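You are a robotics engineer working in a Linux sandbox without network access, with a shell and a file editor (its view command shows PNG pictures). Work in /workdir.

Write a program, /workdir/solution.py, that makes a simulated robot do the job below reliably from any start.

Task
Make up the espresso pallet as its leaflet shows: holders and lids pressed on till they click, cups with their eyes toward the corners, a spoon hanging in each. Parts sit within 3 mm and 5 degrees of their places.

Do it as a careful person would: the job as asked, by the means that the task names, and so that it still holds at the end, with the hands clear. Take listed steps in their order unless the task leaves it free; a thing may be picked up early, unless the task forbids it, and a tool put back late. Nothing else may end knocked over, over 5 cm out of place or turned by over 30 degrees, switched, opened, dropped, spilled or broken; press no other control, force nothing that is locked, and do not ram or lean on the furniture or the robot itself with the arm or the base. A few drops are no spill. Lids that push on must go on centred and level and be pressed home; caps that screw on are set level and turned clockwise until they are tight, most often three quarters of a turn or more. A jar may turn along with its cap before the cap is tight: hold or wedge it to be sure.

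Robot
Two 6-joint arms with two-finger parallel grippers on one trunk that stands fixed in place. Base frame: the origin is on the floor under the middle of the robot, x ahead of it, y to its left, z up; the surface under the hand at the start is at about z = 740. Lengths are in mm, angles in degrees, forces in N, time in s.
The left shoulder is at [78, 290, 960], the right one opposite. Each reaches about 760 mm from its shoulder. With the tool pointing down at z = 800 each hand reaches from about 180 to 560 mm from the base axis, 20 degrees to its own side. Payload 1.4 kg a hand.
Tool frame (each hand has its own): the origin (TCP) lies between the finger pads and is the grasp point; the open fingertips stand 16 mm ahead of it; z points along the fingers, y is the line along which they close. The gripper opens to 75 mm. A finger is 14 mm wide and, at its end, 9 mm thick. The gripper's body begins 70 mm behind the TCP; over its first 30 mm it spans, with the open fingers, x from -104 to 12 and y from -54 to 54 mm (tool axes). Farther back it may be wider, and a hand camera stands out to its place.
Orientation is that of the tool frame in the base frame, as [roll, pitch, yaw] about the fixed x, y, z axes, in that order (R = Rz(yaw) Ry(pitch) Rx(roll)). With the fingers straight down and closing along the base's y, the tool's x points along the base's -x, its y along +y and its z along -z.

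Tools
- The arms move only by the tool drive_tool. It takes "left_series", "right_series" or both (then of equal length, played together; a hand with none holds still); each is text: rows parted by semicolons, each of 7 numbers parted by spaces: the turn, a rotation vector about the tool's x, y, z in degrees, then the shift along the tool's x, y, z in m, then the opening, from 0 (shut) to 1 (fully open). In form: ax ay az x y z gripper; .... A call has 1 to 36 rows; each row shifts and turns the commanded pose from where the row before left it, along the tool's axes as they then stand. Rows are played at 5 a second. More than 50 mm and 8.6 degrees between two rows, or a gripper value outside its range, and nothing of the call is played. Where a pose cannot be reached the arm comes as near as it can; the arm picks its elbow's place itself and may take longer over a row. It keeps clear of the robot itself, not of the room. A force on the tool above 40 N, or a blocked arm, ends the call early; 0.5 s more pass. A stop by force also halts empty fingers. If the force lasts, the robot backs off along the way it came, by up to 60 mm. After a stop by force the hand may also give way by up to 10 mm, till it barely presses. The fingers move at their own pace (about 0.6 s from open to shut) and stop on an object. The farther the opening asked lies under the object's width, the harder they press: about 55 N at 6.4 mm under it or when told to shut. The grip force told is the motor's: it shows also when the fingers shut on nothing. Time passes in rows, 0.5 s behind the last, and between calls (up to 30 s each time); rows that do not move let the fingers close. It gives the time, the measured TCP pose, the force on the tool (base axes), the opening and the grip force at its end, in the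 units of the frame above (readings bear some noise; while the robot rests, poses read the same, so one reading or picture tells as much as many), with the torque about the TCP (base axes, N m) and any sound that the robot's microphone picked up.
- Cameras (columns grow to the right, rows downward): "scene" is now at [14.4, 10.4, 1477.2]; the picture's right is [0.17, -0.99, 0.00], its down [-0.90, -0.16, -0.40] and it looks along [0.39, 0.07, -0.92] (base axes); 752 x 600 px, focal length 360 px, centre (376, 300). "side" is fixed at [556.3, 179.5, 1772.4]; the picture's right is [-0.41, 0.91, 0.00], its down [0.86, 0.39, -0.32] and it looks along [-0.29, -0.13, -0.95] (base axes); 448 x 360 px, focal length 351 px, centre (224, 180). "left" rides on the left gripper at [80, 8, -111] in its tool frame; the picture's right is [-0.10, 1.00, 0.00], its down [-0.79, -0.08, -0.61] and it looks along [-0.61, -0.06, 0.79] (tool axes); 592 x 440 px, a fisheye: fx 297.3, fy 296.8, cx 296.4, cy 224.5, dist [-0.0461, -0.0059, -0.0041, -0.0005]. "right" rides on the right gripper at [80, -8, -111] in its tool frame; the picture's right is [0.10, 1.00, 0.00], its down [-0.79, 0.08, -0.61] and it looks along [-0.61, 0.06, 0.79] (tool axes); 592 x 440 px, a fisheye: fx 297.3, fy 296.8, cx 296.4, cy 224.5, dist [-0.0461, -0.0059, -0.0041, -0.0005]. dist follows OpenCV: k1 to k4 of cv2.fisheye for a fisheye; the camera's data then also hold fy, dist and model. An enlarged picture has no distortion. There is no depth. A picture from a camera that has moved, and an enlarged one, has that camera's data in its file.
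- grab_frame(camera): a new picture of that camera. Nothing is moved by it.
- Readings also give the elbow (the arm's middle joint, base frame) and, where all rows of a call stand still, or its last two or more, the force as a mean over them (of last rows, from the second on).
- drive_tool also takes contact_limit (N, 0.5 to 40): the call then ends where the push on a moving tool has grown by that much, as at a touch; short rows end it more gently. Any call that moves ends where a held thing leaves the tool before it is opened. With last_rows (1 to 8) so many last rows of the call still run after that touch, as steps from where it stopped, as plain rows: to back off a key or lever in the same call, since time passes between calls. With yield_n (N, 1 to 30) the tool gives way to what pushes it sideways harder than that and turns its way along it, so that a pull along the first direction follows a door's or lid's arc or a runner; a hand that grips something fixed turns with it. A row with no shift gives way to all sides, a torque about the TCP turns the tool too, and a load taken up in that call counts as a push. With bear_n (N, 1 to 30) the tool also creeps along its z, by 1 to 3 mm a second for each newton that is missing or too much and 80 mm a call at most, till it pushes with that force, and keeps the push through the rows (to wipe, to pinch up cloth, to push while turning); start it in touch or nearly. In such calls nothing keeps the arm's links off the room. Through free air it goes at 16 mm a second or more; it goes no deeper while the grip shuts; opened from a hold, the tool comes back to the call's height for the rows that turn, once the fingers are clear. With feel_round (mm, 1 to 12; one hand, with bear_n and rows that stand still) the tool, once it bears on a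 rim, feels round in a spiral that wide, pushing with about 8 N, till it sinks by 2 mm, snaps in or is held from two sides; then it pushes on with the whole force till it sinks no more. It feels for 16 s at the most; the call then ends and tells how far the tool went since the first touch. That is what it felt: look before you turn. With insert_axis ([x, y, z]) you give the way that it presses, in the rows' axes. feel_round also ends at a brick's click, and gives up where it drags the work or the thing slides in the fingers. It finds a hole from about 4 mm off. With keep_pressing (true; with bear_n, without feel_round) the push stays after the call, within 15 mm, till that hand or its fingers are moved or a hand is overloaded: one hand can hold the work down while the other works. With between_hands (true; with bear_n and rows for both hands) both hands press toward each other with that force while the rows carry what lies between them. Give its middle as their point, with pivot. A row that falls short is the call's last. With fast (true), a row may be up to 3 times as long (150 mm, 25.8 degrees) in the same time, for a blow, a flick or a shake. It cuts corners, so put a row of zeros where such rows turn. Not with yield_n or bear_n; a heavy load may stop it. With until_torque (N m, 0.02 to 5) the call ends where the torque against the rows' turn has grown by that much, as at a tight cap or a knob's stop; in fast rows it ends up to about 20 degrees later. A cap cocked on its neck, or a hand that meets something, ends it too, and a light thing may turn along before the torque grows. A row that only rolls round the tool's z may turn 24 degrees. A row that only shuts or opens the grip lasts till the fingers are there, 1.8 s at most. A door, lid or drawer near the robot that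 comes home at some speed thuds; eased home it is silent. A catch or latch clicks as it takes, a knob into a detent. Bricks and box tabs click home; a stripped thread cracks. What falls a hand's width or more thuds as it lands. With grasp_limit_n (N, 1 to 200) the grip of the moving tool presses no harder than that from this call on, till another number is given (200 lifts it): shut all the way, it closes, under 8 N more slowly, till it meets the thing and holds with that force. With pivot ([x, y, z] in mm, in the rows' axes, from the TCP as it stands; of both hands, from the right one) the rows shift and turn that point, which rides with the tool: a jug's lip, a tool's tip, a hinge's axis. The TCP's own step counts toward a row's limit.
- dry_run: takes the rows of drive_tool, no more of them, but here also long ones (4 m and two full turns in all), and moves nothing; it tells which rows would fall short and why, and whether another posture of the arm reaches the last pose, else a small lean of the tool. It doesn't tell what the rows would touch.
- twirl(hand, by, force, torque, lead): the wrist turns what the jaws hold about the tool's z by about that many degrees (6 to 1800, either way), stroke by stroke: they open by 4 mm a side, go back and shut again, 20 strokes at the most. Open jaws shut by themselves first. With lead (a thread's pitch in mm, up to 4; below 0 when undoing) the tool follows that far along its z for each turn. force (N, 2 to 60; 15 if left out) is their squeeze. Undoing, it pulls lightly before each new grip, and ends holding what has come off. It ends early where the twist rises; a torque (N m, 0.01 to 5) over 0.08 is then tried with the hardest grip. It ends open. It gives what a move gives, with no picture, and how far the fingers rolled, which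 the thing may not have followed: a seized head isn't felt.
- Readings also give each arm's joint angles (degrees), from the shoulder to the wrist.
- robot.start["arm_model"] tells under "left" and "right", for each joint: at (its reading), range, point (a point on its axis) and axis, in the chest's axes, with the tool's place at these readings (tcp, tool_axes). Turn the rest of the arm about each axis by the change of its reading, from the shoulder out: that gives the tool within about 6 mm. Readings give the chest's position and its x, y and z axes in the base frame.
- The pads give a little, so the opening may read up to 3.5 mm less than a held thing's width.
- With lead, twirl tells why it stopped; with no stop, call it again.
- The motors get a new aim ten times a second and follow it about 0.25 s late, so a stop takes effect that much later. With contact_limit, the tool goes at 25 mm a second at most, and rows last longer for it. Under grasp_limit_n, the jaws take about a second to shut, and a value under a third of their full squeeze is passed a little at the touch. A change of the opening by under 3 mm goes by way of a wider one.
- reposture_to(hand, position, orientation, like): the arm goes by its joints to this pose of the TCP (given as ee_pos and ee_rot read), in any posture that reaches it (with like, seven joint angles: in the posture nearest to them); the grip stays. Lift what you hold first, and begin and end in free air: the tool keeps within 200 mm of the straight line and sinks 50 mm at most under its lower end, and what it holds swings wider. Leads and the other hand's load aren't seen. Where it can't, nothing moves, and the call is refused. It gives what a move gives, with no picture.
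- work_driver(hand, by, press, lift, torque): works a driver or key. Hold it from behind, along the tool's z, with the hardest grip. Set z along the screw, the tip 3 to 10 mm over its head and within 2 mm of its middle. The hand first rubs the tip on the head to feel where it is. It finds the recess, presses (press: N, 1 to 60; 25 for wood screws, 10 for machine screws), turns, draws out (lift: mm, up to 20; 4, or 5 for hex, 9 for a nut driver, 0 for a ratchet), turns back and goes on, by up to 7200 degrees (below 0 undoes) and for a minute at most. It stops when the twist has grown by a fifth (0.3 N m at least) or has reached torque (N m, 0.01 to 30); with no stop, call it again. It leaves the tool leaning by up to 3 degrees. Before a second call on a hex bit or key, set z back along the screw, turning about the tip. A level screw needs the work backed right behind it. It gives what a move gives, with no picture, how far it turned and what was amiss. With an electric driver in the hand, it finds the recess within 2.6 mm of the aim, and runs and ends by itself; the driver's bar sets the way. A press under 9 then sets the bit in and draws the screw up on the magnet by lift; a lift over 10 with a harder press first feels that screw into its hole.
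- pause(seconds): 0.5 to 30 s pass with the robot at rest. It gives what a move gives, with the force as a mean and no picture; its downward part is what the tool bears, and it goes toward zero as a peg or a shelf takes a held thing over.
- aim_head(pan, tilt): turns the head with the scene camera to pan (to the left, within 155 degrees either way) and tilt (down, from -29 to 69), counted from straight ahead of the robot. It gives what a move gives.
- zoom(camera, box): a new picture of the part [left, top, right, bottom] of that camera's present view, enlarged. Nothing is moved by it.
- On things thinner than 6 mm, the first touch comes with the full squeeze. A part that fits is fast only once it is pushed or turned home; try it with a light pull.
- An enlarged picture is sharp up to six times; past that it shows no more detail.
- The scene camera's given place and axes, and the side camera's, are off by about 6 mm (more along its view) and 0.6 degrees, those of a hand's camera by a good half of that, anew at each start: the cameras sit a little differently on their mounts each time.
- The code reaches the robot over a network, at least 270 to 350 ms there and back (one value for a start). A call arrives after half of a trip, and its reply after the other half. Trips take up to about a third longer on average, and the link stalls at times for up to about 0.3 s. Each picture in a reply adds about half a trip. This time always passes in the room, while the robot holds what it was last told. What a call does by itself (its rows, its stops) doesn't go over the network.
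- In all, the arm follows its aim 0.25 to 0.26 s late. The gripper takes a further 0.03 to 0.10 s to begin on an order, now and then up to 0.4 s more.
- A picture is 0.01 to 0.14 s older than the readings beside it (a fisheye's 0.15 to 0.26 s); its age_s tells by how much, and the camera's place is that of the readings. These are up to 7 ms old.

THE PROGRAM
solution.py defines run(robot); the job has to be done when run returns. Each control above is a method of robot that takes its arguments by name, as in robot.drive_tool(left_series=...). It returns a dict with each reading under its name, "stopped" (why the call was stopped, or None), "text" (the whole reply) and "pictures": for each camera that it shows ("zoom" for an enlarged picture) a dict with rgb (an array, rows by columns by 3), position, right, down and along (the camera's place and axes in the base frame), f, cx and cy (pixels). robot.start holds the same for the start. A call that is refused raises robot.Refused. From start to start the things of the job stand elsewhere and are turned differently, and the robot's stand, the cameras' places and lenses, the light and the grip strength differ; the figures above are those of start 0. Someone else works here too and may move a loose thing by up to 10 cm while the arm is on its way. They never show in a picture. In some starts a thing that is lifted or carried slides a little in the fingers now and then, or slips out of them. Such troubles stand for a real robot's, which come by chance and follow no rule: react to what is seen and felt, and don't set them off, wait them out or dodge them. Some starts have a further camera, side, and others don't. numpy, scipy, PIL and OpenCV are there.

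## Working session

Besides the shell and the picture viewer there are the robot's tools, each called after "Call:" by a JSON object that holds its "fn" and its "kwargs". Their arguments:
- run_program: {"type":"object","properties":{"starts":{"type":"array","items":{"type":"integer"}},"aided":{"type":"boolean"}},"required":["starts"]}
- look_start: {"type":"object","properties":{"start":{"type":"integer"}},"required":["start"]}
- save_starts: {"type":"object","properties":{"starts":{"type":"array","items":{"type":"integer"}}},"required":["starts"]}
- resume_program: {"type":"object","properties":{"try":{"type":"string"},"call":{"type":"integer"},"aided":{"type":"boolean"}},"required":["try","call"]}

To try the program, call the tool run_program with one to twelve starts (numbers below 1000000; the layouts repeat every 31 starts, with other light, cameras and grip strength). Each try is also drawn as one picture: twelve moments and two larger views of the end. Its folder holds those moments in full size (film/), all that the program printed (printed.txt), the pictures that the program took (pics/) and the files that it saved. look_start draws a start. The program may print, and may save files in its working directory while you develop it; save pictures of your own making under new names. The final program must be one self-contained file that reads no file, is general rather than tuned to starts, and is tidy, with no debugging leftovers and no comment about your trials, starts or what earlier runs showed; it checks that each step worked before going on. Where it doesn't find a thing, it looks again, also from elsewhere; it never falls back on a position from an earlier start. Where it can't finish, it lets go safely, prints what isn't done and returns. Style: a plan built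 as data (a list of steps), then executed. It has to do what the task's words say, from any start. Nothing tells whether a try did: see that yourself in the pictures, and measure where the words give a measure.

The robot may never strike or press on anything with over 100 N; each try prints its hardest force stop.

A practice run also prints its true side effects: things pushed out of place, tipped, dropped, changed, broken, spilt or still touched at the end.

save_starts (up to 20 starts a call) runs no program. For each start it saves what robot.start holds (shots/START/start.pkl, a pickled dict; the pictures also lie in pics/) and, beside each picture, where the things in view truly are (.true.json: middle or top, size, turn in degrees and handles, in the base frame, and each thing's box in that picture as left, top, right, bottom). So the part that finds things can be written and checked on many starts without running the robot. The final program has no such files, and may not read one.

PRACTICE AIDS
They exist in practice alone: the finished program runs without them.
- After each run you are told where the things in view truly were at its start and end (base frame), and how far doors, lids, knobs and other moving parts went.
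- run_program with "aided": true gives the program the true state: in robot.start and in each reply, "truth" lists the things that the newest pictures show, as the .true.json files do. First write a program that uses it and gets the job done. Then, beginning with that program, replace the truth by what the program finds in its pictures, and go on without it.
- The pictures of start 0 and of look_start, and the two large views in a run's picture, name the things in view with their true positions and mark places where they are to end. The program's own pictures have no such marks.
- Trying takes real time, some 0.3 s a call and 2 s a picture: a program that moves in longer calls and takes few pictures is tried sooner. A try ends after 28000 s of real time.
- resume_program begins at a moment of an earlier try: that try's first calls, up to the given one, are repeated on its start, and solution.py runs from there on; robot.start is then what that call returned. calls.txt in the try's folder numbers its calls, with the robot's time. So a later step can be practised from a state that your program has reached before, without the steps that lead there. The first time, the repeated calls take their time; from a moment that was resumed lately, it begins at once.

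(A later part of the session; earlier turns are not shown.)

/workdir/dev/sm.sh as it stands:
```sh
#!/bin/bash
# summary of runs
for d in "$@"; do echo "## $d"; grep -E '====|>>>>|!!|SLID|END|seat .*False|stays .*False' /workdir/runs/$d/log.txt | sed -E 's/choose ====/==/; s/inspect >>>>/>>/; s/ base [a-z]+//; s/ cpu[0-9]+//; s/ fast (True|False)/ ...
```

Call:
{"fn": "run_program", "kwargs": {"starts": [0,1,4,5], "aided": true}}

```text
start 0: the program ran to its end; ended at 827 s after 359 calls; force stops 0; side effects: esp cup2 is still touched; picture: runs/017_start0/film.png
truly, at the start (base frame, mm): pallet plate middle [235.0, 50.0, 756.0], turned -85.0 degrees; espresso cup middle [212.0, 211.0, 779.0], turned 21.0 degrees; mocha spoon middle [488.0, -71.0, 789.0], turned 170.0 degrees; espresso cup middle [242.0, 318.0, 779.0], turned -113.0 degrees; mocha spoon middle [481.0, -108.0, 789.0], turned 170.0 degrees; espresso cup middle [312.0, 217.0, 779.0], turned -64.0 degrees; mocha spoon middle [474.0, -146.0, 789.0], turned 170.0 degrees; espresso cup middle [433.0, 369.0, 779.0], turned -88.0 degrees; mocha spoon middle [467.0, -183.0, 789.0], turned 170.0 degrees; cup holder middle [217.0, -129.0, 752.0], turned -65.0 degrees; espresso lid middle [517.0, 325.0, 748.0], turned -93.0 degrees; cup holder middle [202.0, -234.0, 752.0], turned 125.0 degrees; espresso lid middle [331.0, 313.0, 748.0], turned 75.0 degrees; cup holder middle [361.0, -155.0, 752.0], turned 107.0 degrees; espresso lid middle [463.0, 123.0, 748.0], turned -152.0 degrees; cup holder middle [396.0, -278.0, 752.0], turned -117.0 degrees
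truly, at the end (base frame, mm): pallet plate middle [235.0, 50.0, 756.0], turned -85.0 degrees; espresso cup middle [210.0, 212.0, 779.0], turned 23.0 degrees; mocha spoon middle [488.0, -71.0, 789.0], turned 170.0 degrees; espresso cup middle [459.0, 196.0, 827.0], turned -139.0 degrees; mocha spoon middle [481.0, -108.0, 789.0], turned 170.0 degrees; espresso cup middle [312.0, 217.0, 779.0], turned -64.0 degrees; mocha spoon middle [474.0, -146.0, 789.0], turned 170.0 degrees; espresso cup middle [443.0, 345.0, 779.0], turned -89.0 degrees; mocha spoon middle [467.0, -183.0, 789.0], turned 170.0 degrees; cup holder middle [189.0, 89.0, 780.0], turned -85.0 degrees; espresso lid middle [517.0, 325.0, 748.0], turned -93.0 degrees; cup holder middle [282.0, 11.0, 780.0], turned 95.0 degrees; espresso lid middle [331.0, 313.0, 748.0], turned 75.0 degrees; cup holder middle [197.0, 3.0, 780.0], turned 5.0 degrees; espresso lid middle [463.0, 123.0, 748.0], turned -152.0 degrees; cup holder middle [274.0, 97.0, 780.0], turned -85.0 degrees
[233] Trouble with the cup at the first corner: the plate is not where it was.
[290] Trouble with the cup at the first corner: the plate is not where it was.
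[341] Trouble with the cup at the first corner: the hand has no room with the cup lying so in it.
[345] Trouble with the cup at the first corner: the left arm was stopped: out of reach.
[349] Trouble with the cup at the first corner: the left arm was stopped: out of reach.
[353] Trouble with the cup at the first corner: the left arm was stopped: out of reach.
[353] Stopped: the cup at the first corner could not be done.
[357] The left arm could not be taken away: the left arm was stopped: out of reach.
[359] Not done: the cup at the first corner is not in place; the cup at the second corner is not in place; the cup at the third corner is not in place; the cup at the fourth co

start 1: the program ran to its end; ended at 1733 s after 841 calls; force stops 0; side effects: none; picture: runs/017_start1/film.png
truly, at the start (base frame, mm): pallet plate middle [417.0, 87.0, 756.0], turned 84.0 degrees; espresso cup middle [360.0, 277.0, 779.0], turned -169.0 degrees; mocha spoon middle [504.0, -103.0, 789.0], turned -169.0 degrees; espresso cup middle [361.0, 370.0, 779.0], turned -176.0 degrees; mocha spoon middle [511.0, -141.0, 789.0], turned -169.0 degrees; espresso cup middle [467.0, 247.0, 779.0], turned 166.0 degrees; mocha spoon middle [519.0, -178.0, 789.0], turned -169.0 degrees; espresso cup middle [464.0, 350.0, 779.0], turned -141.0 degrees; mocha spoon middle [526.0, -215.0, 789.0], turned -169.0 degrees; cup holder middle [409.0, -71.0, 752.0], turned 114.0 degrees; espresso lid middle [571.0, 379.0, 748.0], turned 150.0 degrees; cup holder middle [310.0, -138.0, 752.0], turned 140.0 degrees; espresso lid middle [629.0, 284.0, 748.0], turned 26.0 degrees; cup holder middle [678.0, -211.0, 752.0], turned -92.0 degrees; espresso lid middle [579.0,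 168.0, 748.0], turned 116.0 degrees; cup holder middle [410.0, -196.0, 752.0], turned 19.0 degrees
truly, at the end (base frame, mm): pallet plate middle [371.0, 138.0, 756.0], turned 83.0 degrees; espresso cup middle [317.0, 95.0, 811.0], turned -147.0 degrees; mocha spoon middle [430.0, 64.0, 823.0], turned 129.0 degrees; espresso cup middle [329.0, 192.0, 811.0], turned 129.0 degrees; mocha spoon middle [445.0, 198.0, 823.0], turned -141.0 degrees; espresso cup middle [413.0, 86.0, 811.0], turned -52.0 degrees; mocha spoon middle [291.0, 80.0, 823.0], turned -147.0 degrees; espresso cup middle [424.0, 181.0, 811.0], turned 39.0 degrees; mocha spoon middle [312.0, 214.0, 823.0], turned -46.0 degrees; cup holder middle [408.0, 91.0, 780.0], turned 174.0 degrees; espresso lid middle [324.0, 99.0, 847.0], turned -147.0 degrees; cup holder middle [333.0, 186.0, 780.0], turned 83.0 degrees; espresso lid middle [408.0, 92.0, 847.0], turned -52.0 degrees; cup holder middle [418.0, 176.0, 780.0], turned -97.0 degrees; espresso lid middle [334.0, 186.0, 847.0], turned 129.0 degrees; cup holder middle [323.0, 101.0, 780.0], turned 84.0 degrees
[51] Trouble with the holder at the first corner: something has been moved.
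[558] Trouble with the spoon at the second corner: the spoon is not to be seen.
[584] Trouble with the spoon at the second corner: the spoon does not come out of the cup.
[726] Trouble with the spoon at the fourth corner: the plate is not where it was.
[807] Trouble with the spoon at the fourth corner: the plate is not where it was.
[821] Trouble with the spoon at the second corner: the plate is not where it was.
[829] Trouble with the spoon at the second corner: the plate is not where it was.
[837] Trouble with the spoon at the second corner: the plate is not where it was.
[837] Stopped: the spoon at the second corner could not be done.
[841] The pallet is made up.

start 4: the program ran to its end; ended at 1445 s after 698 calls; force stops 0; side effects: none; picture: runs/017_start4/film.png
truly, at the start (base frame, mm): pallet plate middle [423.0, 166.0, 756.0], turned -88.0 degrees; espresso cup middle [368.0, 347.0, 779.0], turned -137.0 degrees; mocha spoon middle [619.0, 5.0, 789.0], turned -179.0 degrees; espresso cup middle [355.0, 447.0, 779.0], turned -168.0 degrees; mocha spoon middle [619.0, -33.0, 789.0], turned -179.0 degrees; espresso cup middle [467.0, 313.0, 779.0], turned 172.0 degrees; mocha spoon middle [620.0, -71.0, 789.0], turned -179.0 degrees; espresso cup middle [483.0, 412.0, 779.0], turned 145.0 degrees; mocha spoon middle [621.0, -109.0, 789.0], turned -179.0 degrees; cup holder middle [381.0, 12.0, 752.0], turned -71.0 degrees; espresso lid middle [577.0, 429.0, 748.0], turned -13.0 degrees; cup holder middle [544.0, -194.0, 752.0], turned 49.0 degrees; espresso lid middle [585.0, 214.0, 748.0], turned 54.0 degrees; cup holder middle [338.0, -81.0, 752.0], turned -101.0 degrees; espresso lid middle [476.0, -22.0, 748.0], turned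 155.0 degrees; cup holder middle [430.0, -127.0, 752.0], turned 127.0 degrees
truly, at the end (base frame, mm): pallet plate middle [360.0, 168.0, 756.0], turned -88.0 degrees; espresso cup middle [312.0, 117.0, 811.0], turned -131.0 degrees; mocha spoon middle [425.0, 238.0, 823.0], turned -128.0 degrees; espresso cup middle [309.0, 216.0, 811.0], turned 140.0 degrees; mocha spoon middle [432.0, 101.0, 823.0], turned 138.0 degrees; espresso cup middle [406.0, 217.0, 811.0], turned 48.0 degrees; mocha spoon middle [292.0, 94.0, 823.0], turned -131.0 degrees; espresso cup middle [412.0, 120.0, 811.0], turned -42.0 degrees; mocha spoon middle [287.0, 232.0, 823.0], turned -41.0 degrees; cup holder middle [316.0, 209.0, 780.0], turned 2.0 degrees; espresso lid middle [318.0, 123.0, 847.0], turned -130.0 degrees; cup holder middle [405.0, 126.0, 780.0], turned 91.0 degrees; espresso lid middle [401.0, 211.0, 847.0], turned 48.0 degrees; cup holder middle [319.0, 123.0, 780.0], turned -88.0 degrees; espresso lid middle [315.0, 211.0, 847.0], turned 140.0 degrees; cup holder middle [402.0, 212.0, 780.0], turned 91.0 degrees
[52] Trouble with the holder at the first corner: something has been moved.
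[698] The pallet is made up.

start 5: the program ran to its end; ended at 1519 s after 731 calls; force stops 0; side effects: none; picture: runs/017_start5/film.png
truly, at the start (base frame, mm): pallet plate middle [442.0, -3.0, 756.0], turned -135.0 degrees; espresso cup middle [489.0, 141.0, 779.0], turned 149.0 degrees; mocha spoon middle [502.0, -253.0, 789.0], turned 118.0 degrees; espresso cup middle [560.0, 234.0, 779.0], turned 153.0 degrees; mocha spoon middle [468.0, -271.0, 789.0], turned 118.0 degrees; espresso cup middle [587.0, 61.0, 779.0], turned -121.0 degrees; mocha spoon middle [435.0, -288.0, 789.0], turned 118.0 degrees; espresso cup middle [631.0, 167.0, 779.0], turned -73.0 degrees; mocha spoon middle [401.0, -306.0, 789.0], turned 118.0 degrees; cup holder middle [248.0, -47.0, 752.0], turned 18.0 degrees; espresso lid middle [709.0, 80.0, 748.0], turned 126.0 degrees; cup holder middle [241.0, -209.0, 752.0], turned -124.0 degrees; espresso lid middle [669.0, -17.0, 748.0], turned 5.0 degrees; cup holder middle [351.0, -119.0, 752.0], turned -55.0 degrees; espresso lid middle [615.0, -105.0, 748.0], turned 84.0 degrees; cup holder middle [293.0, -337.0, 752.0], turned -141.0 degrees
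truly, at the end (base frame, mm): pallet plate middle [442.0, -2.0, 756.0], turned -135.0 degrees; espresso cup middle [485.0, 126.0, 759.0], turned 177.0 degrees; mocha spoon middle [502.0, -253.0, 789.0], turned 118.0 degrees; espresso cup middle [373.0, -4.0, 811.0], turned -179.0 degrees; mocha spoon middle [468.0, -271.0, 789.0], turned 118.0 degrees; espresso cup middle [442.0, 68.0, 811.0], turned 91.0 degrees; mocha spoon middle [435.0, -288.0, 789.0], turned 118.0 degrees; espresso cup middle [631.0, 167.0, 779.0], turned -73.0 degrees; mocha spoon middle [401.0, -306.0, 789.0], turned 118.0 degrees; cup holder middle [442.0, -63.0, 780.0], turned 45.0 degrees; espresso lid middle [709.0, 80.0, 748.0], turned 126.0 degrees; cup holder middle [502.0, -2.0, 780.0], turned 135.0 degrees; espresso lid middle [669.0, -17.0, 748.0], turned 5.0 degrees; cup holder middle [381.0, -3.0, 780.0], turned -44.0 degrees; espresso lid middle [615.0, -105.0, 748.0], turned 84.0 degrees; cup holder middle [441.0, 58.0, 780.0], turned -135.0 degrees
truly, parts that move: blue mailer left inner wall turns from 90 (shut) to 0 (open) degrees: 0 at the start, 0 to 0 on the way, 0 at the end; blue mailer left outer wall turns from 90 (shut) to 0 (open) degrees: -0 at the start, -0 to -0 on the way, -0 at the end
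[56] Trouble with the holder at the first corner: something has been moved.
[207] Trouble with the cup at the first corner: something has been moved.
[283] Trouble with the cup at the third corner: something has been moved.
[431] Trouble with the cup at the third corner: no cup can be brought there.
[579] Trouble with the cup at the third corner: no cup can be brought there.
[727] Trouble with the cup at the third corner: no cup can be brought there.
[727] Stopped: the cup at the third corner could not be done.
[731] Not done: the cup at the third corner is not in place; the cup at the fourth corner is not in place; the lid at the first corner is not in place; the lid at the second co
```

```bash
cd /workdir && dev/sm.sh 017_start0 017_start1 017_start4 017_start5
```

```text
## 017_start0
[217] sight_load cup w49.2 t5.2 d[6.2 -0.7 1.3 0.5 4.7 0.2] SLID 0.51/68 0.45/60 0.94/49 0.94/163
[221] sight_load cup w49.2 t12.8 d[17.9 -0.2 0.2 0.2 13.3 -0.4] SLID 0.81/107 0.41/55 0.92/47 0.89/151
[224] sight_load cup w49.3 t12.4 d[17.5 -0.2 -4.5 0.2 13.1 -0.1] SLID 0.43/51 0.48/60 0.81/39 0.83/134
[228] seat cup False n3 
[231] sight_load cup w49.4 t15.1 d[23. -1.8 -11.7 1. 19.2 -0.9] SLID 0.64/83 0.47/59 0.73/37 0.74/121
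[233] !!  cup at the first corner: the plate is not where it was.
[270] sight_load cup w50.1 t2.9 d[2.7 -0.2 0.7 0.1 2.1 0.2] SLID 0.46/61 0.41/55 0.96/64 0.92/170
[273] sight_load cup w49.8 t11.9 d[16.4 0.9 1.8 -0.9 12.1 0.3] SLID 0.44/57 0.55/72 0.94/47 0.90/155
[276] sight_load cup w49.4 t11.3 d[15.8 1.3 -1.2 -1. 11.7 0.5] SLID 0.55/69 0.47/60 0.92/44 0.85/143
[282] seat cup False n5 
[285] sight_load cup w49.2 t15.4 d[23.4 1.6 -9. -1. 18.2 0.8] SLID 0.77/109 0.54/74 0.76/44 0.82/148
[288] sight_load cup w49.4 t11.0 d[13.7 1.3 -9.7 -0.6 12.2 0.9] SLID 0.37/44 0.40/41 0.74/32 0.81/118
[290] !!  cup at the first corner: the plate is not where it was.
[294] sight_load cup w49.3 t12.3 d[10.3 1.5 -10.3 -1.1 12.7 0.3] SLID 0.35/49 0.35/49 0.40/24 0.58/132
[330] sight_load cup w50.1 t9.0 d[12.1 2. -2.6 -1.4 9.4 1. ] SLID 0.39/42 0.43/49 0.80/37 0.79/117
[333] sight_load cup w49.6 t10.1 d[12.9 2.9 -5.4 -2.1 10.3 0.3] SLID 0.30/36 0.34/37 0.57/25 0.80/111
[338] seat cup False n3 
[341] sight_load cup w49.8 t15.4 d[20.8 4. -17.3 -1.5 21.9 2.8] SLID 0.72/86 0.35/35 0.58/38 0.73/126
[341] !!  cup at the first corner: the hand has no room with the cup lying so in it.
[345] !!  cup at the first corner: the left arm was stopped: out of reach.
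[349] !!  cup at the first corner: the left arm was stopped: out of reach.
[353] !!  cup at the first corner: the left arm was stopped: out of reach.
[353] !! Stopped: the cup at the first corner could not be done.
[357] !! The left arm could not be taken away: the left arm was stopped: out of reach.
[359] END t 826.0 cpu 236.381503129
[359] !! Not done: the cup at the first corner is not in place; the cup at the second corner is not in place; the cup at the third corner is not in place; the cup at the fourt
## 017_start1
[51] !!  holder at the first corner: something has been moved.
[136] sight_load holder w53.6 t0.1 d[-2.5 -0.3 -1.2 -0.2 0. 0. ] SLID 0.14/8 0.23/16 0.35/32 0.86/156
[216] >> cup None [-1. 0.4 0. 0. 0. -0.2] truth [([318.0, 96.0, 811.0], -142.0, 0)] 
[241] >> cup None [0.3 -0.6 0. 0. 0. 0.2] truth [([328.0, 193.0, 811.0], 128.0, 0)] 
[268] >> cup None [0.1 -0.2 0. 0. 0. 0.2] truth [([413.0, 84.0, 811.0], -51.0, 0)] 
[297] >> cup None [1.5 0.1 0. 0. 0. 0.2] truth [([426.0, 182.0, 811.0], 39.0, 0)] 
[446] == left spoon [505.5 -101.9] h0 p49 -> [433. 63.2 849.6] drop 29 cost 10.6 t966.7 
[494] >> spoon None [-4. 0.3 0.5 -0.3 -7.6 1.4] truth [([430.0, 64.0, 823.0], 129.0, 6)] 
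[494] == right spoon [531.8 -217.5] h0 p16 -> [297.8 78. 849.6] drop 0 cost 5.5 t1050.5 
[546] == left spoon [296.2 79.5] h180 p8 -> [312.9 217.5 849.1] drop 15 cost 5.3 t1135.6 
[558] !!  spoon at the second corner: the spoon is not to be seen.
[562] == left spoon [290.6 79.9] h0 p8 -> [311.1 216.1 849.1] drop 15 cost 5.3 t1178.6 
[581] stays cup False 0.26/21
[584] !!  spoon at the second corner: the spoon does not come out of the cup.
[588] == left spoon [295.4 78.7] h180 p0 -> [313.1 216.2 849.1] drop 8 cost 5.5 t1235.0 
[639] >> spoon None [-4.3 -0.3 0.8 0.2 -2.5 -0.8] truth [([312.0, 214.0, 823.0], -46.0, 1)] 
[639] == right spoon [513. -139.1] h0 p45 -> [450.7 201.4 849.3] drop 15 cost 9.3 t1323.4 
[688] sight_load spoon w17.0 t12.6 d[-1. 0.1 0.9 0.5 14. -0.7] SLID 0.94/65 0.90/63 0.93/67 0.94/64
[688] seat spoon False n12 
[692] sight_load spoon w17.0 t2.7 d[1.2 -0.1 -0.9 -0.8 -14.8 0.6] SLID 0.74/76 0.59/64 0.50/56 0.93/94
[726] >> spoon EXC [-0. 0. -0. 0. 0. 0.] truth [([445.0, 198.0, 823.0], -141.0, 3)] 
[726] !!  spoon at the fourth corner: the plate is not where it was.
[737] >> spoon None [-1.2 0.4 -0. -0.1 -1.5 -1.7] truth [([445.0, 198.0, 823.0], -141.0, 3)] 
[737] == right spoon [520.1 -176.5] h0 p16 -> [294.5 78.4 849.7] drop 0 cost 5.4 t1498.8 
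[799] >> spoon None [3.6 -2.5 0.2 10.4 -0.4 178.7] truth [([291.0, 80.0, 823.0], -147.0, 9)] 
[804] >> spoon None [3.5 -2.5 0.1 10. -0.5 178.7] truth [([291.0, 80.0, 823.0], -147.0, 9)] 
[807] >> spoon EXC [-1.2 0.4 -0. -0.1 -1.5 -1.7] truth [([445.0, 198.0, 823.0], -141.0, 4)] 
[807] !!  spoon at the fourth corner: the plate is not where it was.
[818] >> spoon None [-1.6 0.2 0.3 0.3 -3.1 -1.8] truth [([445.0, 198.0, 823.0], -141.0, 4)] 
[821] >> spoon EXC [-4.3 -0.3 0.8 0.2 -2.5 -0.8] truth [([312.0, 214.0, 823.0], -46.0, 2)] 
[821] !!  spoon at the second corner: the plate is not where it was.
[829] >> spoon EXC [-4.3 -0.3 0.8 0.2 -2.5 -0.8] truth [([312.0, 214.0, 823.0], -46.0, 2)] 
[829] !!  spoon at the second corner: the plate is not where it was.
[837] >> spoon EXC [-4.3 -0.3 0.8 0.2 -2.5 -0.8] truth [([312.0, 214.0, 823.0], -46.0, 2)] 
[837] !!  spoon at the second corner: the plate is not where it was.
[837] !! Stopped: the spoon at the second corner could not be done.
[841] END t 1732.3 cpu 467.668764154
[841] !! The pallet is made up.
## 017_start4
[52] !!  holder at the first corner: something has been moved.
[196] >> cup None [0.5 -0.1 0. 0. 0. 0.1] truth [([310.0, 215.0, 811.0], 137.0, 0)] 
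[225] >> cup None [-0.4 -0.4 0. 0. 0. 0.3] truth [([313.0, 119.0, 811.0], -133.0, 0)] 
[251] >> cup None [-0.3 0.1 0. 0. 0. -0.1] truth [([408.0, 217.0, 811.0], 46.0, 0)] 
[279] >> cup None [-0.7 -0.5 0. 0. 0. 0.6] truth [([410.0, 120.0, 811.0], -43.0, 0)] 
[416] == left spoon [617.6 8.4] h0 p45 -> [424.9 240. 849.7] drop 15 cost 8.9 t928.6 
[468] >> spoon None [-1.6 1.6 -1.3 -0.2 -1.7 0.6] truth [([424.0, 237.0, 823.0], -129.0, 1)] 
[468] == left spoon [622.3 -32.3] h0 p49 -> [433.6 102.4 848.9] drop 29 cost 12.6 t1014.0 
[515] >> spoon None [-3.5 0.2 0.3 -0.4 -4.8 1. ] truth [([432.0, 101.0, 823.0], 138.0, 4)] 
[515] == right spoon [625.1 -107.7] h0 p38 -> [293.6 100.2 849.4] drop 15 cost 6.8 t1096.7 
[564] == left spoon [291.4 99.9] h180 p8 -> [287.8 240. 849.5] drop 15 cost 5.3 t1183.9 
[616] >> spoon None [-0.6 1.1 0.6 0.6 -0.1 2.4] truth [([287.0, 232.0, 823.0], -41.0, 6)] 
[616] == right spoon [621.1 -67. ] h0 p38 -> [294.4 99.4 850.1] drop 15 cost 7.1 t1279.7 
[674] >> spoon None [2.2 0. -1.7 -8.2 -0.3 -179.3] truth [([292.0, 94.0, 823.0], -131.0, 7)] 
[679] >> spoon None [2.2 -0.2 -0.3 -12.6 0.2 -179.5] truth [([292.0, 94.0, 823.0], -131.0, 7)] 
[684] >> spoon None [-2.8 -0.1 0.3 0.3 -5.1 -0.6] truth [([287.0, 232.0, 823.0], -41.0, 6)] 
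[689] >> spoon None [-3.7 0.6 1.4 0. -6.5 0.3] truth [([432.0, 101.0, 823.0], 138.0, 6)] 
[694] >> spoon None [-0.2 0.4 -3.2 -0. 7.6 0.3] truth [([425.0, 238.0, 823.0], -128.0, 3)] 
[698] END t 1444.6 cpu 361.816990448
[698] !! The pallet is made up.
## 017_start5
[56] !!  holder at the first corner: something has been moved.
[207] !!  cup at the first corner: something has been moved.
[245] >> cup None [-0.1 0.8 0. 0. 0. -0.3] truth [([373.0, -4.0, 811.0], -179.0, 0)] 
[280] >> cup None [1.5 -0.8 0. 0. 0. 0.4] truth [([442.0, 68.0, 811.0], 91.0, 0)] 
[280] == left cup [624.7 174.5] h30 p31 -> [438.7 -66.5 772. ] drop 0 cost 7.2 t672.1 
[283] !!  cup at the third corner: something has been moved.
[431] == None 
[431] !!  cup at the third corner: no cup can be brought there.
[579] == None 
[579] !!  cup at the third corner: no cup can be brought there.
[727] == None 
[727] !!  cup at the third corner: no cup can be brought there.
[727] !! Stopped: the cup at the third corner could not be done.
[731] END t 1518.2 cpu 664.297747392
[731] !! Not done: the cup at the third corner is not in place; the cup at the fourth corner is not in place; the lid at the first corner is not in place; the lid at the secon
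```

```bash
cd /workdir && wc -l src/*.py && ls runs | tail -20 && cat src/a_geom.py src/b_vision.py src/c_parts.py
```

```text
  107 src/a_geom.py
  287 src/b_vision.py
  158 src/c_parts.py
  303 src/d_arm.py
  108 src/e_find.py
  119 src/f_bench.py
  228 src/g_plan.py
  306 src/h_work.py
  211 src/i_run.py
 1827 total
008_start6
008_start7
008_start8
008_start9
009_start3
009_start9
010_start9
011_start9
012_start9
013_start3
013_start9
014_start3
014_start9
015_start3
015_start9
016_start9
017_start0
017_start1
017_start4
017_start5
"""Makes up the espresso pallet: holders, cups, lids and spoons, in the leaflet's order.

Parts are found by fitting their outlines to the pictures. Every grasp and every placing is
aimed with the hand's own camera from close by, and is checked before the next step begins.
Lengths are in mm, angles in degrees, poses are 4 x 4 matrices in the base frame.
"""
import functools
import itertools
import math
import re
from dataclasses import dataclass, field, replace

import cv2
import numpy as np
from scipy.optimize import least_squares
from scipy.spatial import ConvexHull
from scipy.spatial.distance import cdist

cv2.setNumThreads(1)
inv = np.linalg.inv
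norm = np.linalg.norm
SAME = np.eye(4)


class Trouble(Exception):
    """A step did not work as it should."""


# ---------------------------------------------------------------- poses

def shift(x=0.0, y=0.0, z=0.0):
    pose = SAME.copy()
    pose[:3, 3] = x, y, z
    return pose


def turn(axis, degrees):
    """A turn about the x (0), y (1) or z (2) axis."""
    c, s = math.cos(math.radians(degrees)), math.sin(math.radians(degrees))
    i, j = (axis + 1) % 3, (axis + 2) % 3
    pose = SAME.copy()
    pose[i, i], pose[i, j], pose[j, i], pose[j, j] = c, -s, s, c
    return pose


def standing(x, y, z, yaw=0.0):
    return shift(x, y, z) @ turn(2, yaw)


def from_twist(twist):
    """The pose made of a shift and a rotation vector."""
    pose = shift(*twist[:3])
    pose[:3, :3] = cv2.Rodrigues(np.radians(np.array(twist[3:6], float)))[0]
    return pose


def to_twist(pose):
    r = pose[:3, :3]
    sines = np.array([r[2, 1] - r[1, 2], r[0, 2] - r[2, 0], r[1, 0] - r[0, 1]]) / 2
    angle = math.atan2(norm(sines), (np.trace(r) - 1) / 2)
    vector = cv2.Rodrigues(r.copy())[0].ravel() if angle > 3 else sines / np.sinc(angle / math.pi)
    return np.r_[pose[:3, 3], np.degrees(vector)]


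def between(a, b, share):
    pose = a @ from_twist(to_twist(inv(a) @ b) * share)
    pose[:3, 3] = a[:3, 3] + share * (b[:3, 3] - a[:3, 3])
    return pose


def apply(pose, points):
    return np.asarray(points, float) @ pose[:3, :3].T + pose[:3, 3]


def unit(vectors):
    return vectors / (norm(vectors, axis=-1, keepdims=True) + 1e-12)


def wrap(angle, period=360.0):
    return (angle + period / 2) % period - period / 2


def bearing(vector):
    return math.degrees(math.atan2(vector[1], vector[0]))


def yaw_of(pose):
    return bearing(pose[:3, 0])


def tilt_of(pose):
    return math.degrees(math.acos(np.clip(pose[2, 2], -1, 1)))


def apart(a, b):
    """The level distance between two poses."""
    return norm(a[:2, 3] - b[:2, 3])


def raised(pose, height):
    return shift(z=height) @ pose


def levelled(pose, height):
    return standing(*pose[:2, 3], height, yaw_of(pose))


# ---------------------------------------------------------------- pictures and outline fitting

class Solid:
    """A convex piece of a thing, or a flat mark on it.

    `cue` tells how its outline shows (see Picture.contrast); None gives no outline.
    Pieces of one `blend` run into each other unseen. `step` spaces the outline's samples.
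    """

    def __init__(self, points, cue=None, blend=None, step=2.0, flat=False):
        self.points = np.asarray(points, float)
        self.cue, self.blend, self.step = cue, blend, step
        self.middle = self.points.mean(0)
        self.radius = norm(self.points - self.middle, axis=1).max()
        self.planes = None
        if not flat:
            planes = ConvexHull(self.points[::1 + len(self.points) // 130 * 2]).equations
            self.planes = planes[np.unique(planes.round(2), axis=0, return_index=True)[1]]

    def outline(self, eye):
        """Points along the outline seen from `eye`, and the outline's direction at each."""
        view = unit(self.middle - eye)
        across = unit(np.cross(view, np.eye(3)[np.argmin(abs(view))]))
        rays = self.points - eye
        flat = rays @ np.c_[across, np.cross(view, across)] * norm(self.middle - eye)
        flat /= np.maximum(rays @ view, 1.0)[:, None]
        ring = cv2.convexHull(flat.astype(np.float32), returnPoints=False).ravel()
        ring = np.r_[ring, ring[0]]
        run = np.r_[0, np.cumsum(norm(np.diff(flat[ring], axis=0), axis=1))]
        count = max(6, int(run[-1] / self.step))
        at = (np.arange(count) + 0.5) * run[-1] / count
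        k = np.clip(np.searchsorted(run, at) - 1, 0, len(ring) - 2)
        sides = self.points[ring[k + 1]] - self.points[ring[k]]
        share = (at - run[k]) / (run[k + 1] - run[k] + 1e-9)
        return self.points[ring[k]] + sides * share[:, None], unit(sides)

    def crossing(self, eye, points, margin):
        """How far toward each point (1 = at it) the ray from `eye` enters; inf for a miss."""
        rays = points - eye
        entry = np.full(len(points), np.inf)
        near = norm(np.cross(unit(rays), self.middle - eye), axis=1) < self.radius + margin + 1
        if near.any():
            slope = rays[near] @ self.planes[:, :3].T + 1e-12
            t = (margin - self.planes[:, 3] - self.planes[:, :3] @ eye) / slope
            first, last = np.where(slope < 0, t, 0).max(1), np.where(slope > 0, t, np.inf).min(1)
            entry[near] = np.where(first < last, first, np.inf)
        return entry

    def distance(self, points):
        return (points @ self.planes[:, :3].T + self.planes[:, 3]).max(1)


def lathe(profile, x=0.0, y=0.0, count=61):
    """Points on a round body; the profile lists (radius, height)."""
    angles = np.arange(count) * 2 * math.pi / count
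    return np.vstack([np.c_[x + r * np.cos(angles), y + r * np.sin(angles), np.full(count, z)]
                      for r, z in profile])


def box(xs, ys, zs):
    return np.array(list(itertools.product(xs, ys, zs)), float)


def placed(solids, pose=np.eye(4)):
    return [(solid, pose) for solid in solids]


def sample(image, pixels):
    return cv2.remap(image, np.ascontiguousarray(pixels, np.float32), None, cv2.INTER_LINEAR,
                     borderMode=cv2.BORDER_REPLICATE)


def silent(model):
    """The pieces as things in the way, with no outline of their own."""
    return [(Solid(solid.points), at) for solid, at in model if solid.planes is not None]


CUES = ('green', 'blue', 'dark', 'light', 'pale', 'any')
SUM = np.ones(3, np.float32)


@dataclass
class Fit:
    """A pose found in a picture. `score` is the share of the outline in view that matched."""
    pose: np.ndarray
    score: float = 0.0
    matched: int = 0
    spread: np.ndarray = field(default_factory=lambda: np.full(6, np.inf))


class Picture:
    """A picture with its lens; `pose` is where the camera is taken to be."""

    def __init__(self, data):
        self.image = cv2.GaussianBlur(np.asarray(data['rgb'], np.float32), (0, 0), 0.7)
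        self.grains, self.blanked = {}, False
        self.size = np.array(self.image.shape[1::-1])
        self.focal = np.array([data['f'], data.get('fy', data['f'])])
        self.centre = np.array([data['cx'], data['cy']]) - 0.5
        self.dist = data['dist'] if data.get('model') == 'fisheye' else None
        u, _, v = np.linalg.svd(np.array([data['right'], data['down'], data['along']], float).T)
        self.pose = shift(*data['position'])
        self.pose[:3, :3] = u @ v

    def bent(self, angle):
        return 1 + sum(k * angle ** (2 * i + 2) for i, k in enumerate(self.dist))

    def project(self, points):
        local = apply(inv(self.pose), points)
        if self.dist is None:
            scale = 1 / np.maximum(local[..., 2], 1e-3)
        else:
            radius = norm(local[..., :2], axis=-1) + 1e-9
            angle = np.minimum(np.arctan2(radius, local[..., 2]), 1.4)
            scale = angle * self.bent(angle) / radius
        return local[..., :2] * scale[..., None] * self.focal + self.centre

    def on_level(self, pixels, z):
        """Where the pixels' rays meet the level plane at height z."""
        flat = (np.asarray(pixels, float) - self.centre) / self.focal
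        if self.dist is not None:
            angle = radius = norm(flat, axis=-1, keepdims=True) + 1e-9
            for _ in range(8):
                angle = radius / self.bent(angle)
            flat = flat * np.tan(angle) / radius
        rays = np.concatenate([flat, np.ones_like(flat[..., :1])], -1) @ self.pose[:3, :3].T
        return self.pose[:3, 3] + rays * (z - self.pose[2, 3]) / np.minimum(rays[..., 2:], -1e-3)

    def shows(self, pixels, margin=3):
        u, v = np.moveaxis(abs(pixels - self.size / 2), -1, 0)
        inside = (u < self.size[0] / 2 - margin) & (v < self.size[1] / 2 - margin)
        if self.dist is not None:
            inside &= norm(pixels - self.centre, axis=-1) < 0.96 * self.focal[0]
        return inside

    def scale_at(self, point):
        """Pixels to the mm."""
        return self.focal[0] / norm(point - self.pose[:3, 3])

    @staticmethod
    def green(colours):
        r, g, b = np.moveaxis(colours, -1, 0)
        return (g - np.maximum(r, b)) / (g + 15)

    @staticmethod
    def blue(colours):
        return (colours[..., 2] - colours[..., 0]) / (colours[..., 2] + 15)

    @staticmethod
    def unshaded(colours):
        """The colours of a blue thing, as if it were evenly lit."""
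        return colours * 400 / (colours[..., 2:] + 1)

    def contrast(self, inner, outer, cues):
        """From 0 to 1: how well the colours on an outline's two sides suit its cue."""
        inside, outside = inner @ SUM, outer @ SUM
        light = (inside - outside) / (np.maximum(inside, outside) + 45)
        green = self.green(inner) - self.green(outer)
        blue = self.blue(inner) - self.blue(outer)
        pale = self.unshaded(inner)[..., 0] - self.unshaded(outer)[..., 0]
        either = np.maximum(abs(light) / 0.1, abs(blue) / 0.25)
        return np.choose(cues, [green / 0.2, blue / 0.3, -light / 0.2, light / 0.1, pale / 14,
                                either]).clip(0, 1)

    def outline(self, model, pose, hiders=()):
        """The model's outline in view, in its own frame: points, directions, insides, cues."""
        eye = apply(inv(pose), self.pose[:3, 3])
        parts = []
        for index, (solid, at) in enumerate(model):
            if solid.cue:
                points, along = solid.outline(apply(inv(at), eye))
                same = [*apply(at, solid.middle), CUES.index(solid.cue), index]
                parts.append(np.c_[apply(at, points), along @ at[:3, :3].T, [same] * len(points)])
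        rows = np.vstack(parts)
        rows = rows[self.shows(self.project(apply(pose, rows[:, :3])))]
        points, owners = rows[:, :3], rows[:, 10].astype(int)
        seen = np.ones(len(rows), bool)
        front = 1 - 1 / norm(points - eye, axis=1)
        names = np.array([solid.blend for solid, _ in model], object)[owners]
        flat = np.array([solid.planes is None for solid, _ in model])[owners]
        for index, (solid, at) in enumerate(model):
            if solid.planes is not None:
                entry = solid.crossing(apply(inv(at), eye), apply(inv(at), points), -0.15)
                blends = (names == solid.blend) & (solid.blend is not None)
                seen &= (owners == index) | (blends & flat) | ~(entry < np.where(blends, np.inf, front))
        for solid, at in hiders:
            if solid.planes is not None:
                local = inv(at) @ pose
                seen &= solid.crossing(apply(local, eye), apply(local, points), 1.5) > 1
        return points[seen], rows[seen, 3:6], rows[seen, 6:9], rows[seen, 9].astype(int)

    def normals(self, pose, points, along, insides):
        """The outline's pixels and its outward normals there."""
        pixels = self.project(apply(pose, points))
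        normals = unit(self.project(apply(pose, points + 0.2 * along)) - pixels)[:, ::-1] * [1, -1]
        outward = np.sum(normals * (pixels - self.project(apply(pose, insides))), 1)
        return pixels, normals * np.where(outward < 0, -1, 1)[:, None]

    def blank(self, solid):
        """Wipes out a thing that stands in front of the camera, so that its edges do not count."""
        mask = np.zeros(self.image.shape[:2], np.uint8)
        cv2.fillConvexPoly(mask, cv2.convexHull(self.project(solid.points).astype(np.int32)), 1)
        self.blanked = cv2.dilate(mask, np.ones((9, 9))) > 0

    def grain(self, blur):
        """The edges' direction at each pixel, as cosine and sine of twice its angle."""
        if blur not in self.grains:
            level = np.log(self.image + 15)
            gx, gy = (cv2.Sobel(level, -1, i, 1 - i) / 8 for i in (1, 0))
            sums = np.dstack([(gx * gx - gy * gy) @ SUM, 2 * gx * gy @ SUM, (gx * gx + gy * gy) @ SUM])
            sums[self.blanked] = 0
            sums = cv2.GaussianBlur(sums, (0, 0), blur)
            self.grains[blur] = sums[..., :2] / (sums[..., 2:] + 0.0001 / blur)
        return self.grains[blur]

    def scan(self, model, pose, offsets, hiders=(), gap=1.5, samples=110):
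        """How well the outline fits with the model shifted by each offset (base axes)."""
        points, along, insides, cues = self.outline(model, pose, hiders)
        if len(points) < 8:
            return np.zeros(len(offsets))
        keep = np.unique(np.linspace(0, len(points) - 1, samples).astype(int))
        normals = self.normals(pose, points[keep], along[keep], insides[keep])[1]
        plain = cues[keep] == CUES.index('any')
        x, y = normals[plain].T
        scores = np.zeros(len(offsets))
        for i in range(0, len(offsets), 500):
            pixels = self.project(apply(pose, points[keep]) + offsets[i:i + 500, None])
            fits = np.zeros(pixels.shape[:2])
            if plain.any():
                grain = sample(self.grain(round(gap * 1.5) / 2), pixels[:, plain])
                fits[:, plain] = grain[..., 0] * (x * x - y * y) + grain[..., 1] * 2 * x * y
            if not plain.all():
                sides = [sample(self.image, (pixels + k * normals)[:, ~plain]) for k in (-gap, gap)]
                fits[:, ~plain] = self.contrast(*sides, cues[keep][~plain])
            scores[i:i + 500] = (fits * self.shows(pixels)).mean(1)
        return scores * len(points) / (len(points) + 8)

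    def edges(self, pixels, normals, cues, reach):
        """Along each normal: how far off the best edge lies, and how clear it is."""
        steps = np.arange(-round(2 * reach) - 5, round(2 * reach) + 6) / 2
        colours = sample(self.image, pixels[:, None] + normals[:, None] * steps[:, None])
        pale = cues == CUES.index('pale')
        colours[pale] = self.unshaded(colours[pale])
        slope = norm(colours[:, 2:] - colours[:, :-2], axis=-1)[:, 2:-2]
        middle = slope[:, 1:-1]
        suits = self.contrast(colours[:, :-8], colours[:, 8:], cues[:, None])
        peaks = (middle >= slope[:, :-2]) & (middle >= slope[:, 2:])
        clear = peaks * suits * middle / (middle + 8)
        best = np.argmax(clear / (1 + 0.6 * (steps[4:-4] / reach) ** 2), 1)
        rows = np.arange(len(best))
        a, b, c = (slope[rows, best + i] for i in range(3))
        return steps[4:-4][best] + (0.25 * (a - c) / (a - 2 * b + c - 1e-6)).clip(-0.3, 0.3), \
            clear[rows, best]

    def fit(self, model, guess, doubt, hiders=(), reach=4.0, frame=None):
        """The pose near `guess` at which the model's outline lies on the picture's edges.

        `doubt` gives the guess's uncertainty along and about the axes of `frame`.
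        """
        frame = shift(*guess[:3, 3]) if frame is None else frame
        twist, prior = np.zeros(6), np.diag(1 / np.square(np.array(doubt, float)))
        scale, local = self.scale_at(frame[:3, 3]), inv(frame) @ guess

        def pose_at(t):
            return frame @ from_twist(t) @ local

        last = max(2.5, 0.9 * scale)
        for width in np.geomspace(max(reach * scale, last), last, 4):
            pose = pose_at(twist)
            points, along, insides, cues = self.outline(model, pose, hiders)
            if len(points) < 12:
                return Fit(guess)
            pixels, normals = self.normals(pose, points, along, insides)
            gaps, clear = self.edges(pixels, normals, cues, width)
            slopes = np.stack([np.sum((self.project(apply(pose_at(twist + d), points)) - pixels)
                                      * normals, 1) / 0.01 for d in np.eye(6) * 0.01], 1)
            step = np.zeros(6)
            for soft in np.geomspace(width, width / 3.5, 6):
                weights = clear * (clear > 0.15) / (1 + ((gaps - slopes @ step) / soft) ** 2) ** 2
                weight = slopes.T * weights @ slopes / (2 * soft) ** 2
                pull = slopes.T * weights @ gaps / (2 * soft) ** 2
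                step = np.linalg.solve(weight + prior, pull - prior @ twist)
            twist = twist + step
        good = (clear > 0.15) & (abs(gaps - slopes @ step) < last / 2)
        return Fit(pose_at(twist), good.mean(), good.sum(), np.sqrt(np.diag(inv(weight + prior))))


# ---------------------------------------------------------------- the parts' shapes
# A part's frame lies in the middle of its underside, x toward its eye or tab. A spoon's
# lies in the middle of its bowl, x across the bowl's flat. The plate's lies on its top.

TABLE = 740.0
PLATE_TOP = TABLE + 27.0
STUD = 43.0                         # from the plate's middle lines
HOLDER_FLOOR = 5.0
LID_SEAT = 67.5                     # a lid's lower edge over the cup's foot
EYE = shift(37.1, 0, 64.1)          # the mouth of the slot, in the cup's frame
HANG = 13.3                         # a hanging bowl's middle over the slot's mouth
SPOON_TIP = 66.9                    # under the bowl's middle
RACK_SLOTS = [shift(0, y, 62.0 + HANG) for y in (-57, -19, 19, 57)]
SIGNS = list(itertools.product((1, -1), repeat=2))

HOLDER_RING = placed([Solid(lathe([(28, 0), (28, 11.4)]), 'green', 'holder')])
HOLDER_LINES = placed([Solid(lathe([(22.55, 11.7)]), 'any', 'holder', flat=True),
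                       Solid(lathe([(5.4, HOLDER_FLOOR - 0.4)]), 'any', 'holder', 1, flat=True)])
PRONG = Solid(np.r_[box((22.6, 28), (-2.85, 2.85), (11.3,)), box((22.2,), (-2.85, 2.85), (19.8,)),
                    box((24.6, 26.7), (-2.85, 2.85), (24.7,))], 'green', 'holder', 1.5)
PRONGS = [(PRONG, turn(2, 90 * k)) for k in range(4)]

CUP_BODY = placed([
    Solid(lathe([(19.9, 2), (24.05, 51.9)]), 'blue'),
    Solid(lathe([(24.8, 51.9), (25.8, 64.1)]), 'any', step=3),
    Solid(lathe([(24.85, 64.1), (26, 77.7), (25.7, 78)]), 'any', step=3),
    Solid(lathe([(24.25, 78.1)]), 'dark', flat=True)])
CUP_EYE = placed([
    Solid(np.r_[box((22, 41.3), (-7.9, 7.9), (51.9, 64.1)), box((42.3,), (-6.9, 6.9), (51.9, 64.1))],
          'any', step=1.2),
    Solid(box((34.75, 39.45), (-4.4, 4.4), (64.2,)), 'dark', step=0.8, flat=True)])

LID_BODY = placed([Solid(lathe([(29.45, 0), (29.5, 11), (27.8, 12.9)]), 'blue', 'lid'),
                   Solid(lathe([(26, 11), (26, 14.7)]), 'blue', 'lid')])
LID_TAB = placed([Solid(np.vstack([lathe([(r, 15.9)], x, y * side, 16) for side in (1, -1)
                                   for r, x, y in ((2.4, -1.55, 2.6), (4.6, 16.35, 0.4))]),
                        'pale', step=0.8, flat=True)])

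BOWL = Solid(np.vstack([lathe([(math.cos(a), math.sin(a))], count=16)
                        for a in np.linspace(-1.45, 1.45, 19)]) * [2.5, 9.8, 15.1],
             'any', 'spoon', 1.2)
HANDLE = Solid(np.vstack([box((-0.8, 0.8), (-w, w), (z,)) for w, z in
                          ((1.7, -14), (3.1, -50), (3.2, -57), (2.75, -62.4), (0.9, -SPOON_TIP))]),
               'any', 'spoon', 1.2)

RACK_FRAME = placed([
    Solid(box((-10.3, 10.3), (-76, 76), (50.2, 62)), 'any', step=5),
    Solid(box((-17.9, 17.9), (-81.9, 81.9), (0, 5.5)), 'any', step=5),
    Solid(box((-31.6, 31.6), (-69.8, 69.8), (-0.5, 4.2)), 'dark', step=5),
    *(Solid(box((-11.6, 11.6), (76.2 * s, 81.9 * s), (5.5, 62)), 'any', step=5) for s in (1, -1))])

PLATE_SHEET = placed([Solid(box((-84.6, 84.6), (-84.6, 84.6), (-0.5, 0)), 'any', step=4)])
STUD_HEAD = Solid(lathe([(5, 0), (5, 3), (3.8, 4)], count=24), 'any', step=1.5)
SCREW_HEAD = Solid(lathe([(3.2, 0), (3, 1.6)], count=16), 'any', step=2)
PLATE_HEADS = [(head, shift(i * at, j * at)) for i, j in SIGNS
               for head, at in ((STUD_HEAD, STUD), (SCREW_HEAD, 72))]


LEAFLET_SHEET = [(Solid(box((0, 2), (-214, 214), (0, 304)), 'light', step=10), turn(1, 30))]
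LEAFLET_STAND = placed([Solid(np.r_[box((-8, 170), (-222, 222), (0,)),
                                    box((146, 170), (-222, 222), (268,))])])
BOARD_EDGE = np.array([150.0, 860.0])                       # x and z; the board carries the arms
BOARD = placed([Solid(box((-80, BOARD_EDGE[0] + 6), (-450, 450), (790, BOARD_EDGE[1])))])


@dataclass(eq=False)
class Kind:
    """What parts of one sort have in common."""
    name: str
    body: list                      # the pieces that show where it is
    marks: list                     # the pieces that show how it is turned
    bulk: list                      # plain shapes round it, to keep clear of
    period: float                   # the turn after which it looks the same
    middle: float                   # the height of its middle
    radius: float                   # of a ball round that middle
    count: int = 4
    foot: float = TABLE             # the height of its frame when it stands on the table
    width: float = 0.0              # across the grip
    tips: float = 0.0               # how far down the fingertips go to grip it
    rough: list = None              # the pieces to search the bench for, if not the body
    lines: list = ()                # more of its edges, for the last touch to a fit

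    def __post_init__(self):
        self.rough = self.rough or self.body
        self.whole = self.body + self.marks + list(self.lines)
        self.marks_alone = silent(self.body) + self.marks
        self.skin = np.vstack([apply(at, solid.points[::1 + len(solid.points) // 70])
                               for solid, at in self.bulk])


HOLDER = Kind('holder', HOLDER_RING, PRONGS, placed([Solid(lathe([(28.5, 0), (28.5, 25)], count=20))]),
              period=90, middle=10, radius=33, width=56, tips=3.7, lines=HOLDER_LINES)
CUP = Kind('cup', CUP_BODY, CUP_EYE,
           placed([Solid(lathe([(20, 0), (26, 60), (26, 78)], count=20)), CUP_EYE[0][0]]),
           period=360, middle=45, radius=50, width=51, tips=57)
LID = Kind('lid', LID_BODY, LID_TAB, placed([Solid(lathe([(29.5, 0), (29.5, 12), (26, 15.5)], count=20))]),
           period=360, middle=8, radius=31, width=59, tips=4)
SPOON = Kind('spoon', placed([BOWL, HANDLE]), [], placed([BOWL, HANDLE]), period=180, middle=-26,
             radius=43, width=19, tips=-7, rough=placed([Solid(BOWL.points, 'dark', step=4)]))
RACK = Kind('rack', RACK_FRAME, [], RACK_FRAME, period=180, middle=45, radius=95, count=1,
            rough=RACK_FRAME[:3])
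PLATE = Kind('plate', PLATE_SHEET + PLATE_HEADS, [],
             placed([Solid(box((-85, 85), (-85, 85), (-27, -2)))]) + PLATE_HEADS[::2],
             period=90, middle=0, radius=120, count=1, foot=PLATE_TOP, rough=PLATE_SHEET)
LEAFLET = Kind('leaflet', LEAFLET_SHEET, [], LEAFLET_STAND, period=360, middle=130, radius=300, count=1)


class Part:
    """A thing on the bench. It moves with its `base`, a part or an arm, if it has one."""

    def __init__(self, kind, offset=SAME, base=None):
        self.kind, self.offset, self.base = kind, offset, base
        self.seat = offset              # where it was meant to sit on its base
        self.lost = base is None        # its place is not known
        self.fast = False               # it has snapped on its base
        self.handled = False            # it has been in a hand
        self.wanted = False             # it is where it belongs

    def rest(self, pose, base):
        self.base, self.lost = base, False
        self.offset = pose if base is None else inv(base.pose) @ pose

    @property
    def pose(self):
        return self.offset if self.base is None else self.base.pose @ self.offset

    @pose.setter
    def pose(self, pose):
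        self.rest(pose, self.base)

    @property
    def root(self):
        return self.base.root if isinstance(self.base, Part) else self

    @property
    def middle(self):
        return apply(self.pose, [0, 0, self.kind.middle])


def moved(model, pose):
    return [(solid, pose @ at) for solid, at in model]


def bulk_of(parts):
    return [piece for part in parts for piece in moved(part.kind.bulk, part.pose)]


def gaps(points, solids, enough=30.0):
    """How far each point is from the nearest of the solids, up to `enough`."""
    least = np.full(len(points), enough)
    middles = np.array([at[:3, :3] @ solid.middle + at[:3, 3] for solid, at in solids])
    nears = cdist(middles, points) < np.array([[solid.radius + enough] for solid, _ in solids])
    for i in np.flatnonzero(nears.any(1)):
        (solid, at), near = solids[i], nears[i]
        least[near] = np.minimum(least[near], solid.distance((points[near] - at[:3, 3]) @ at[:3, :3]))
    return least
```

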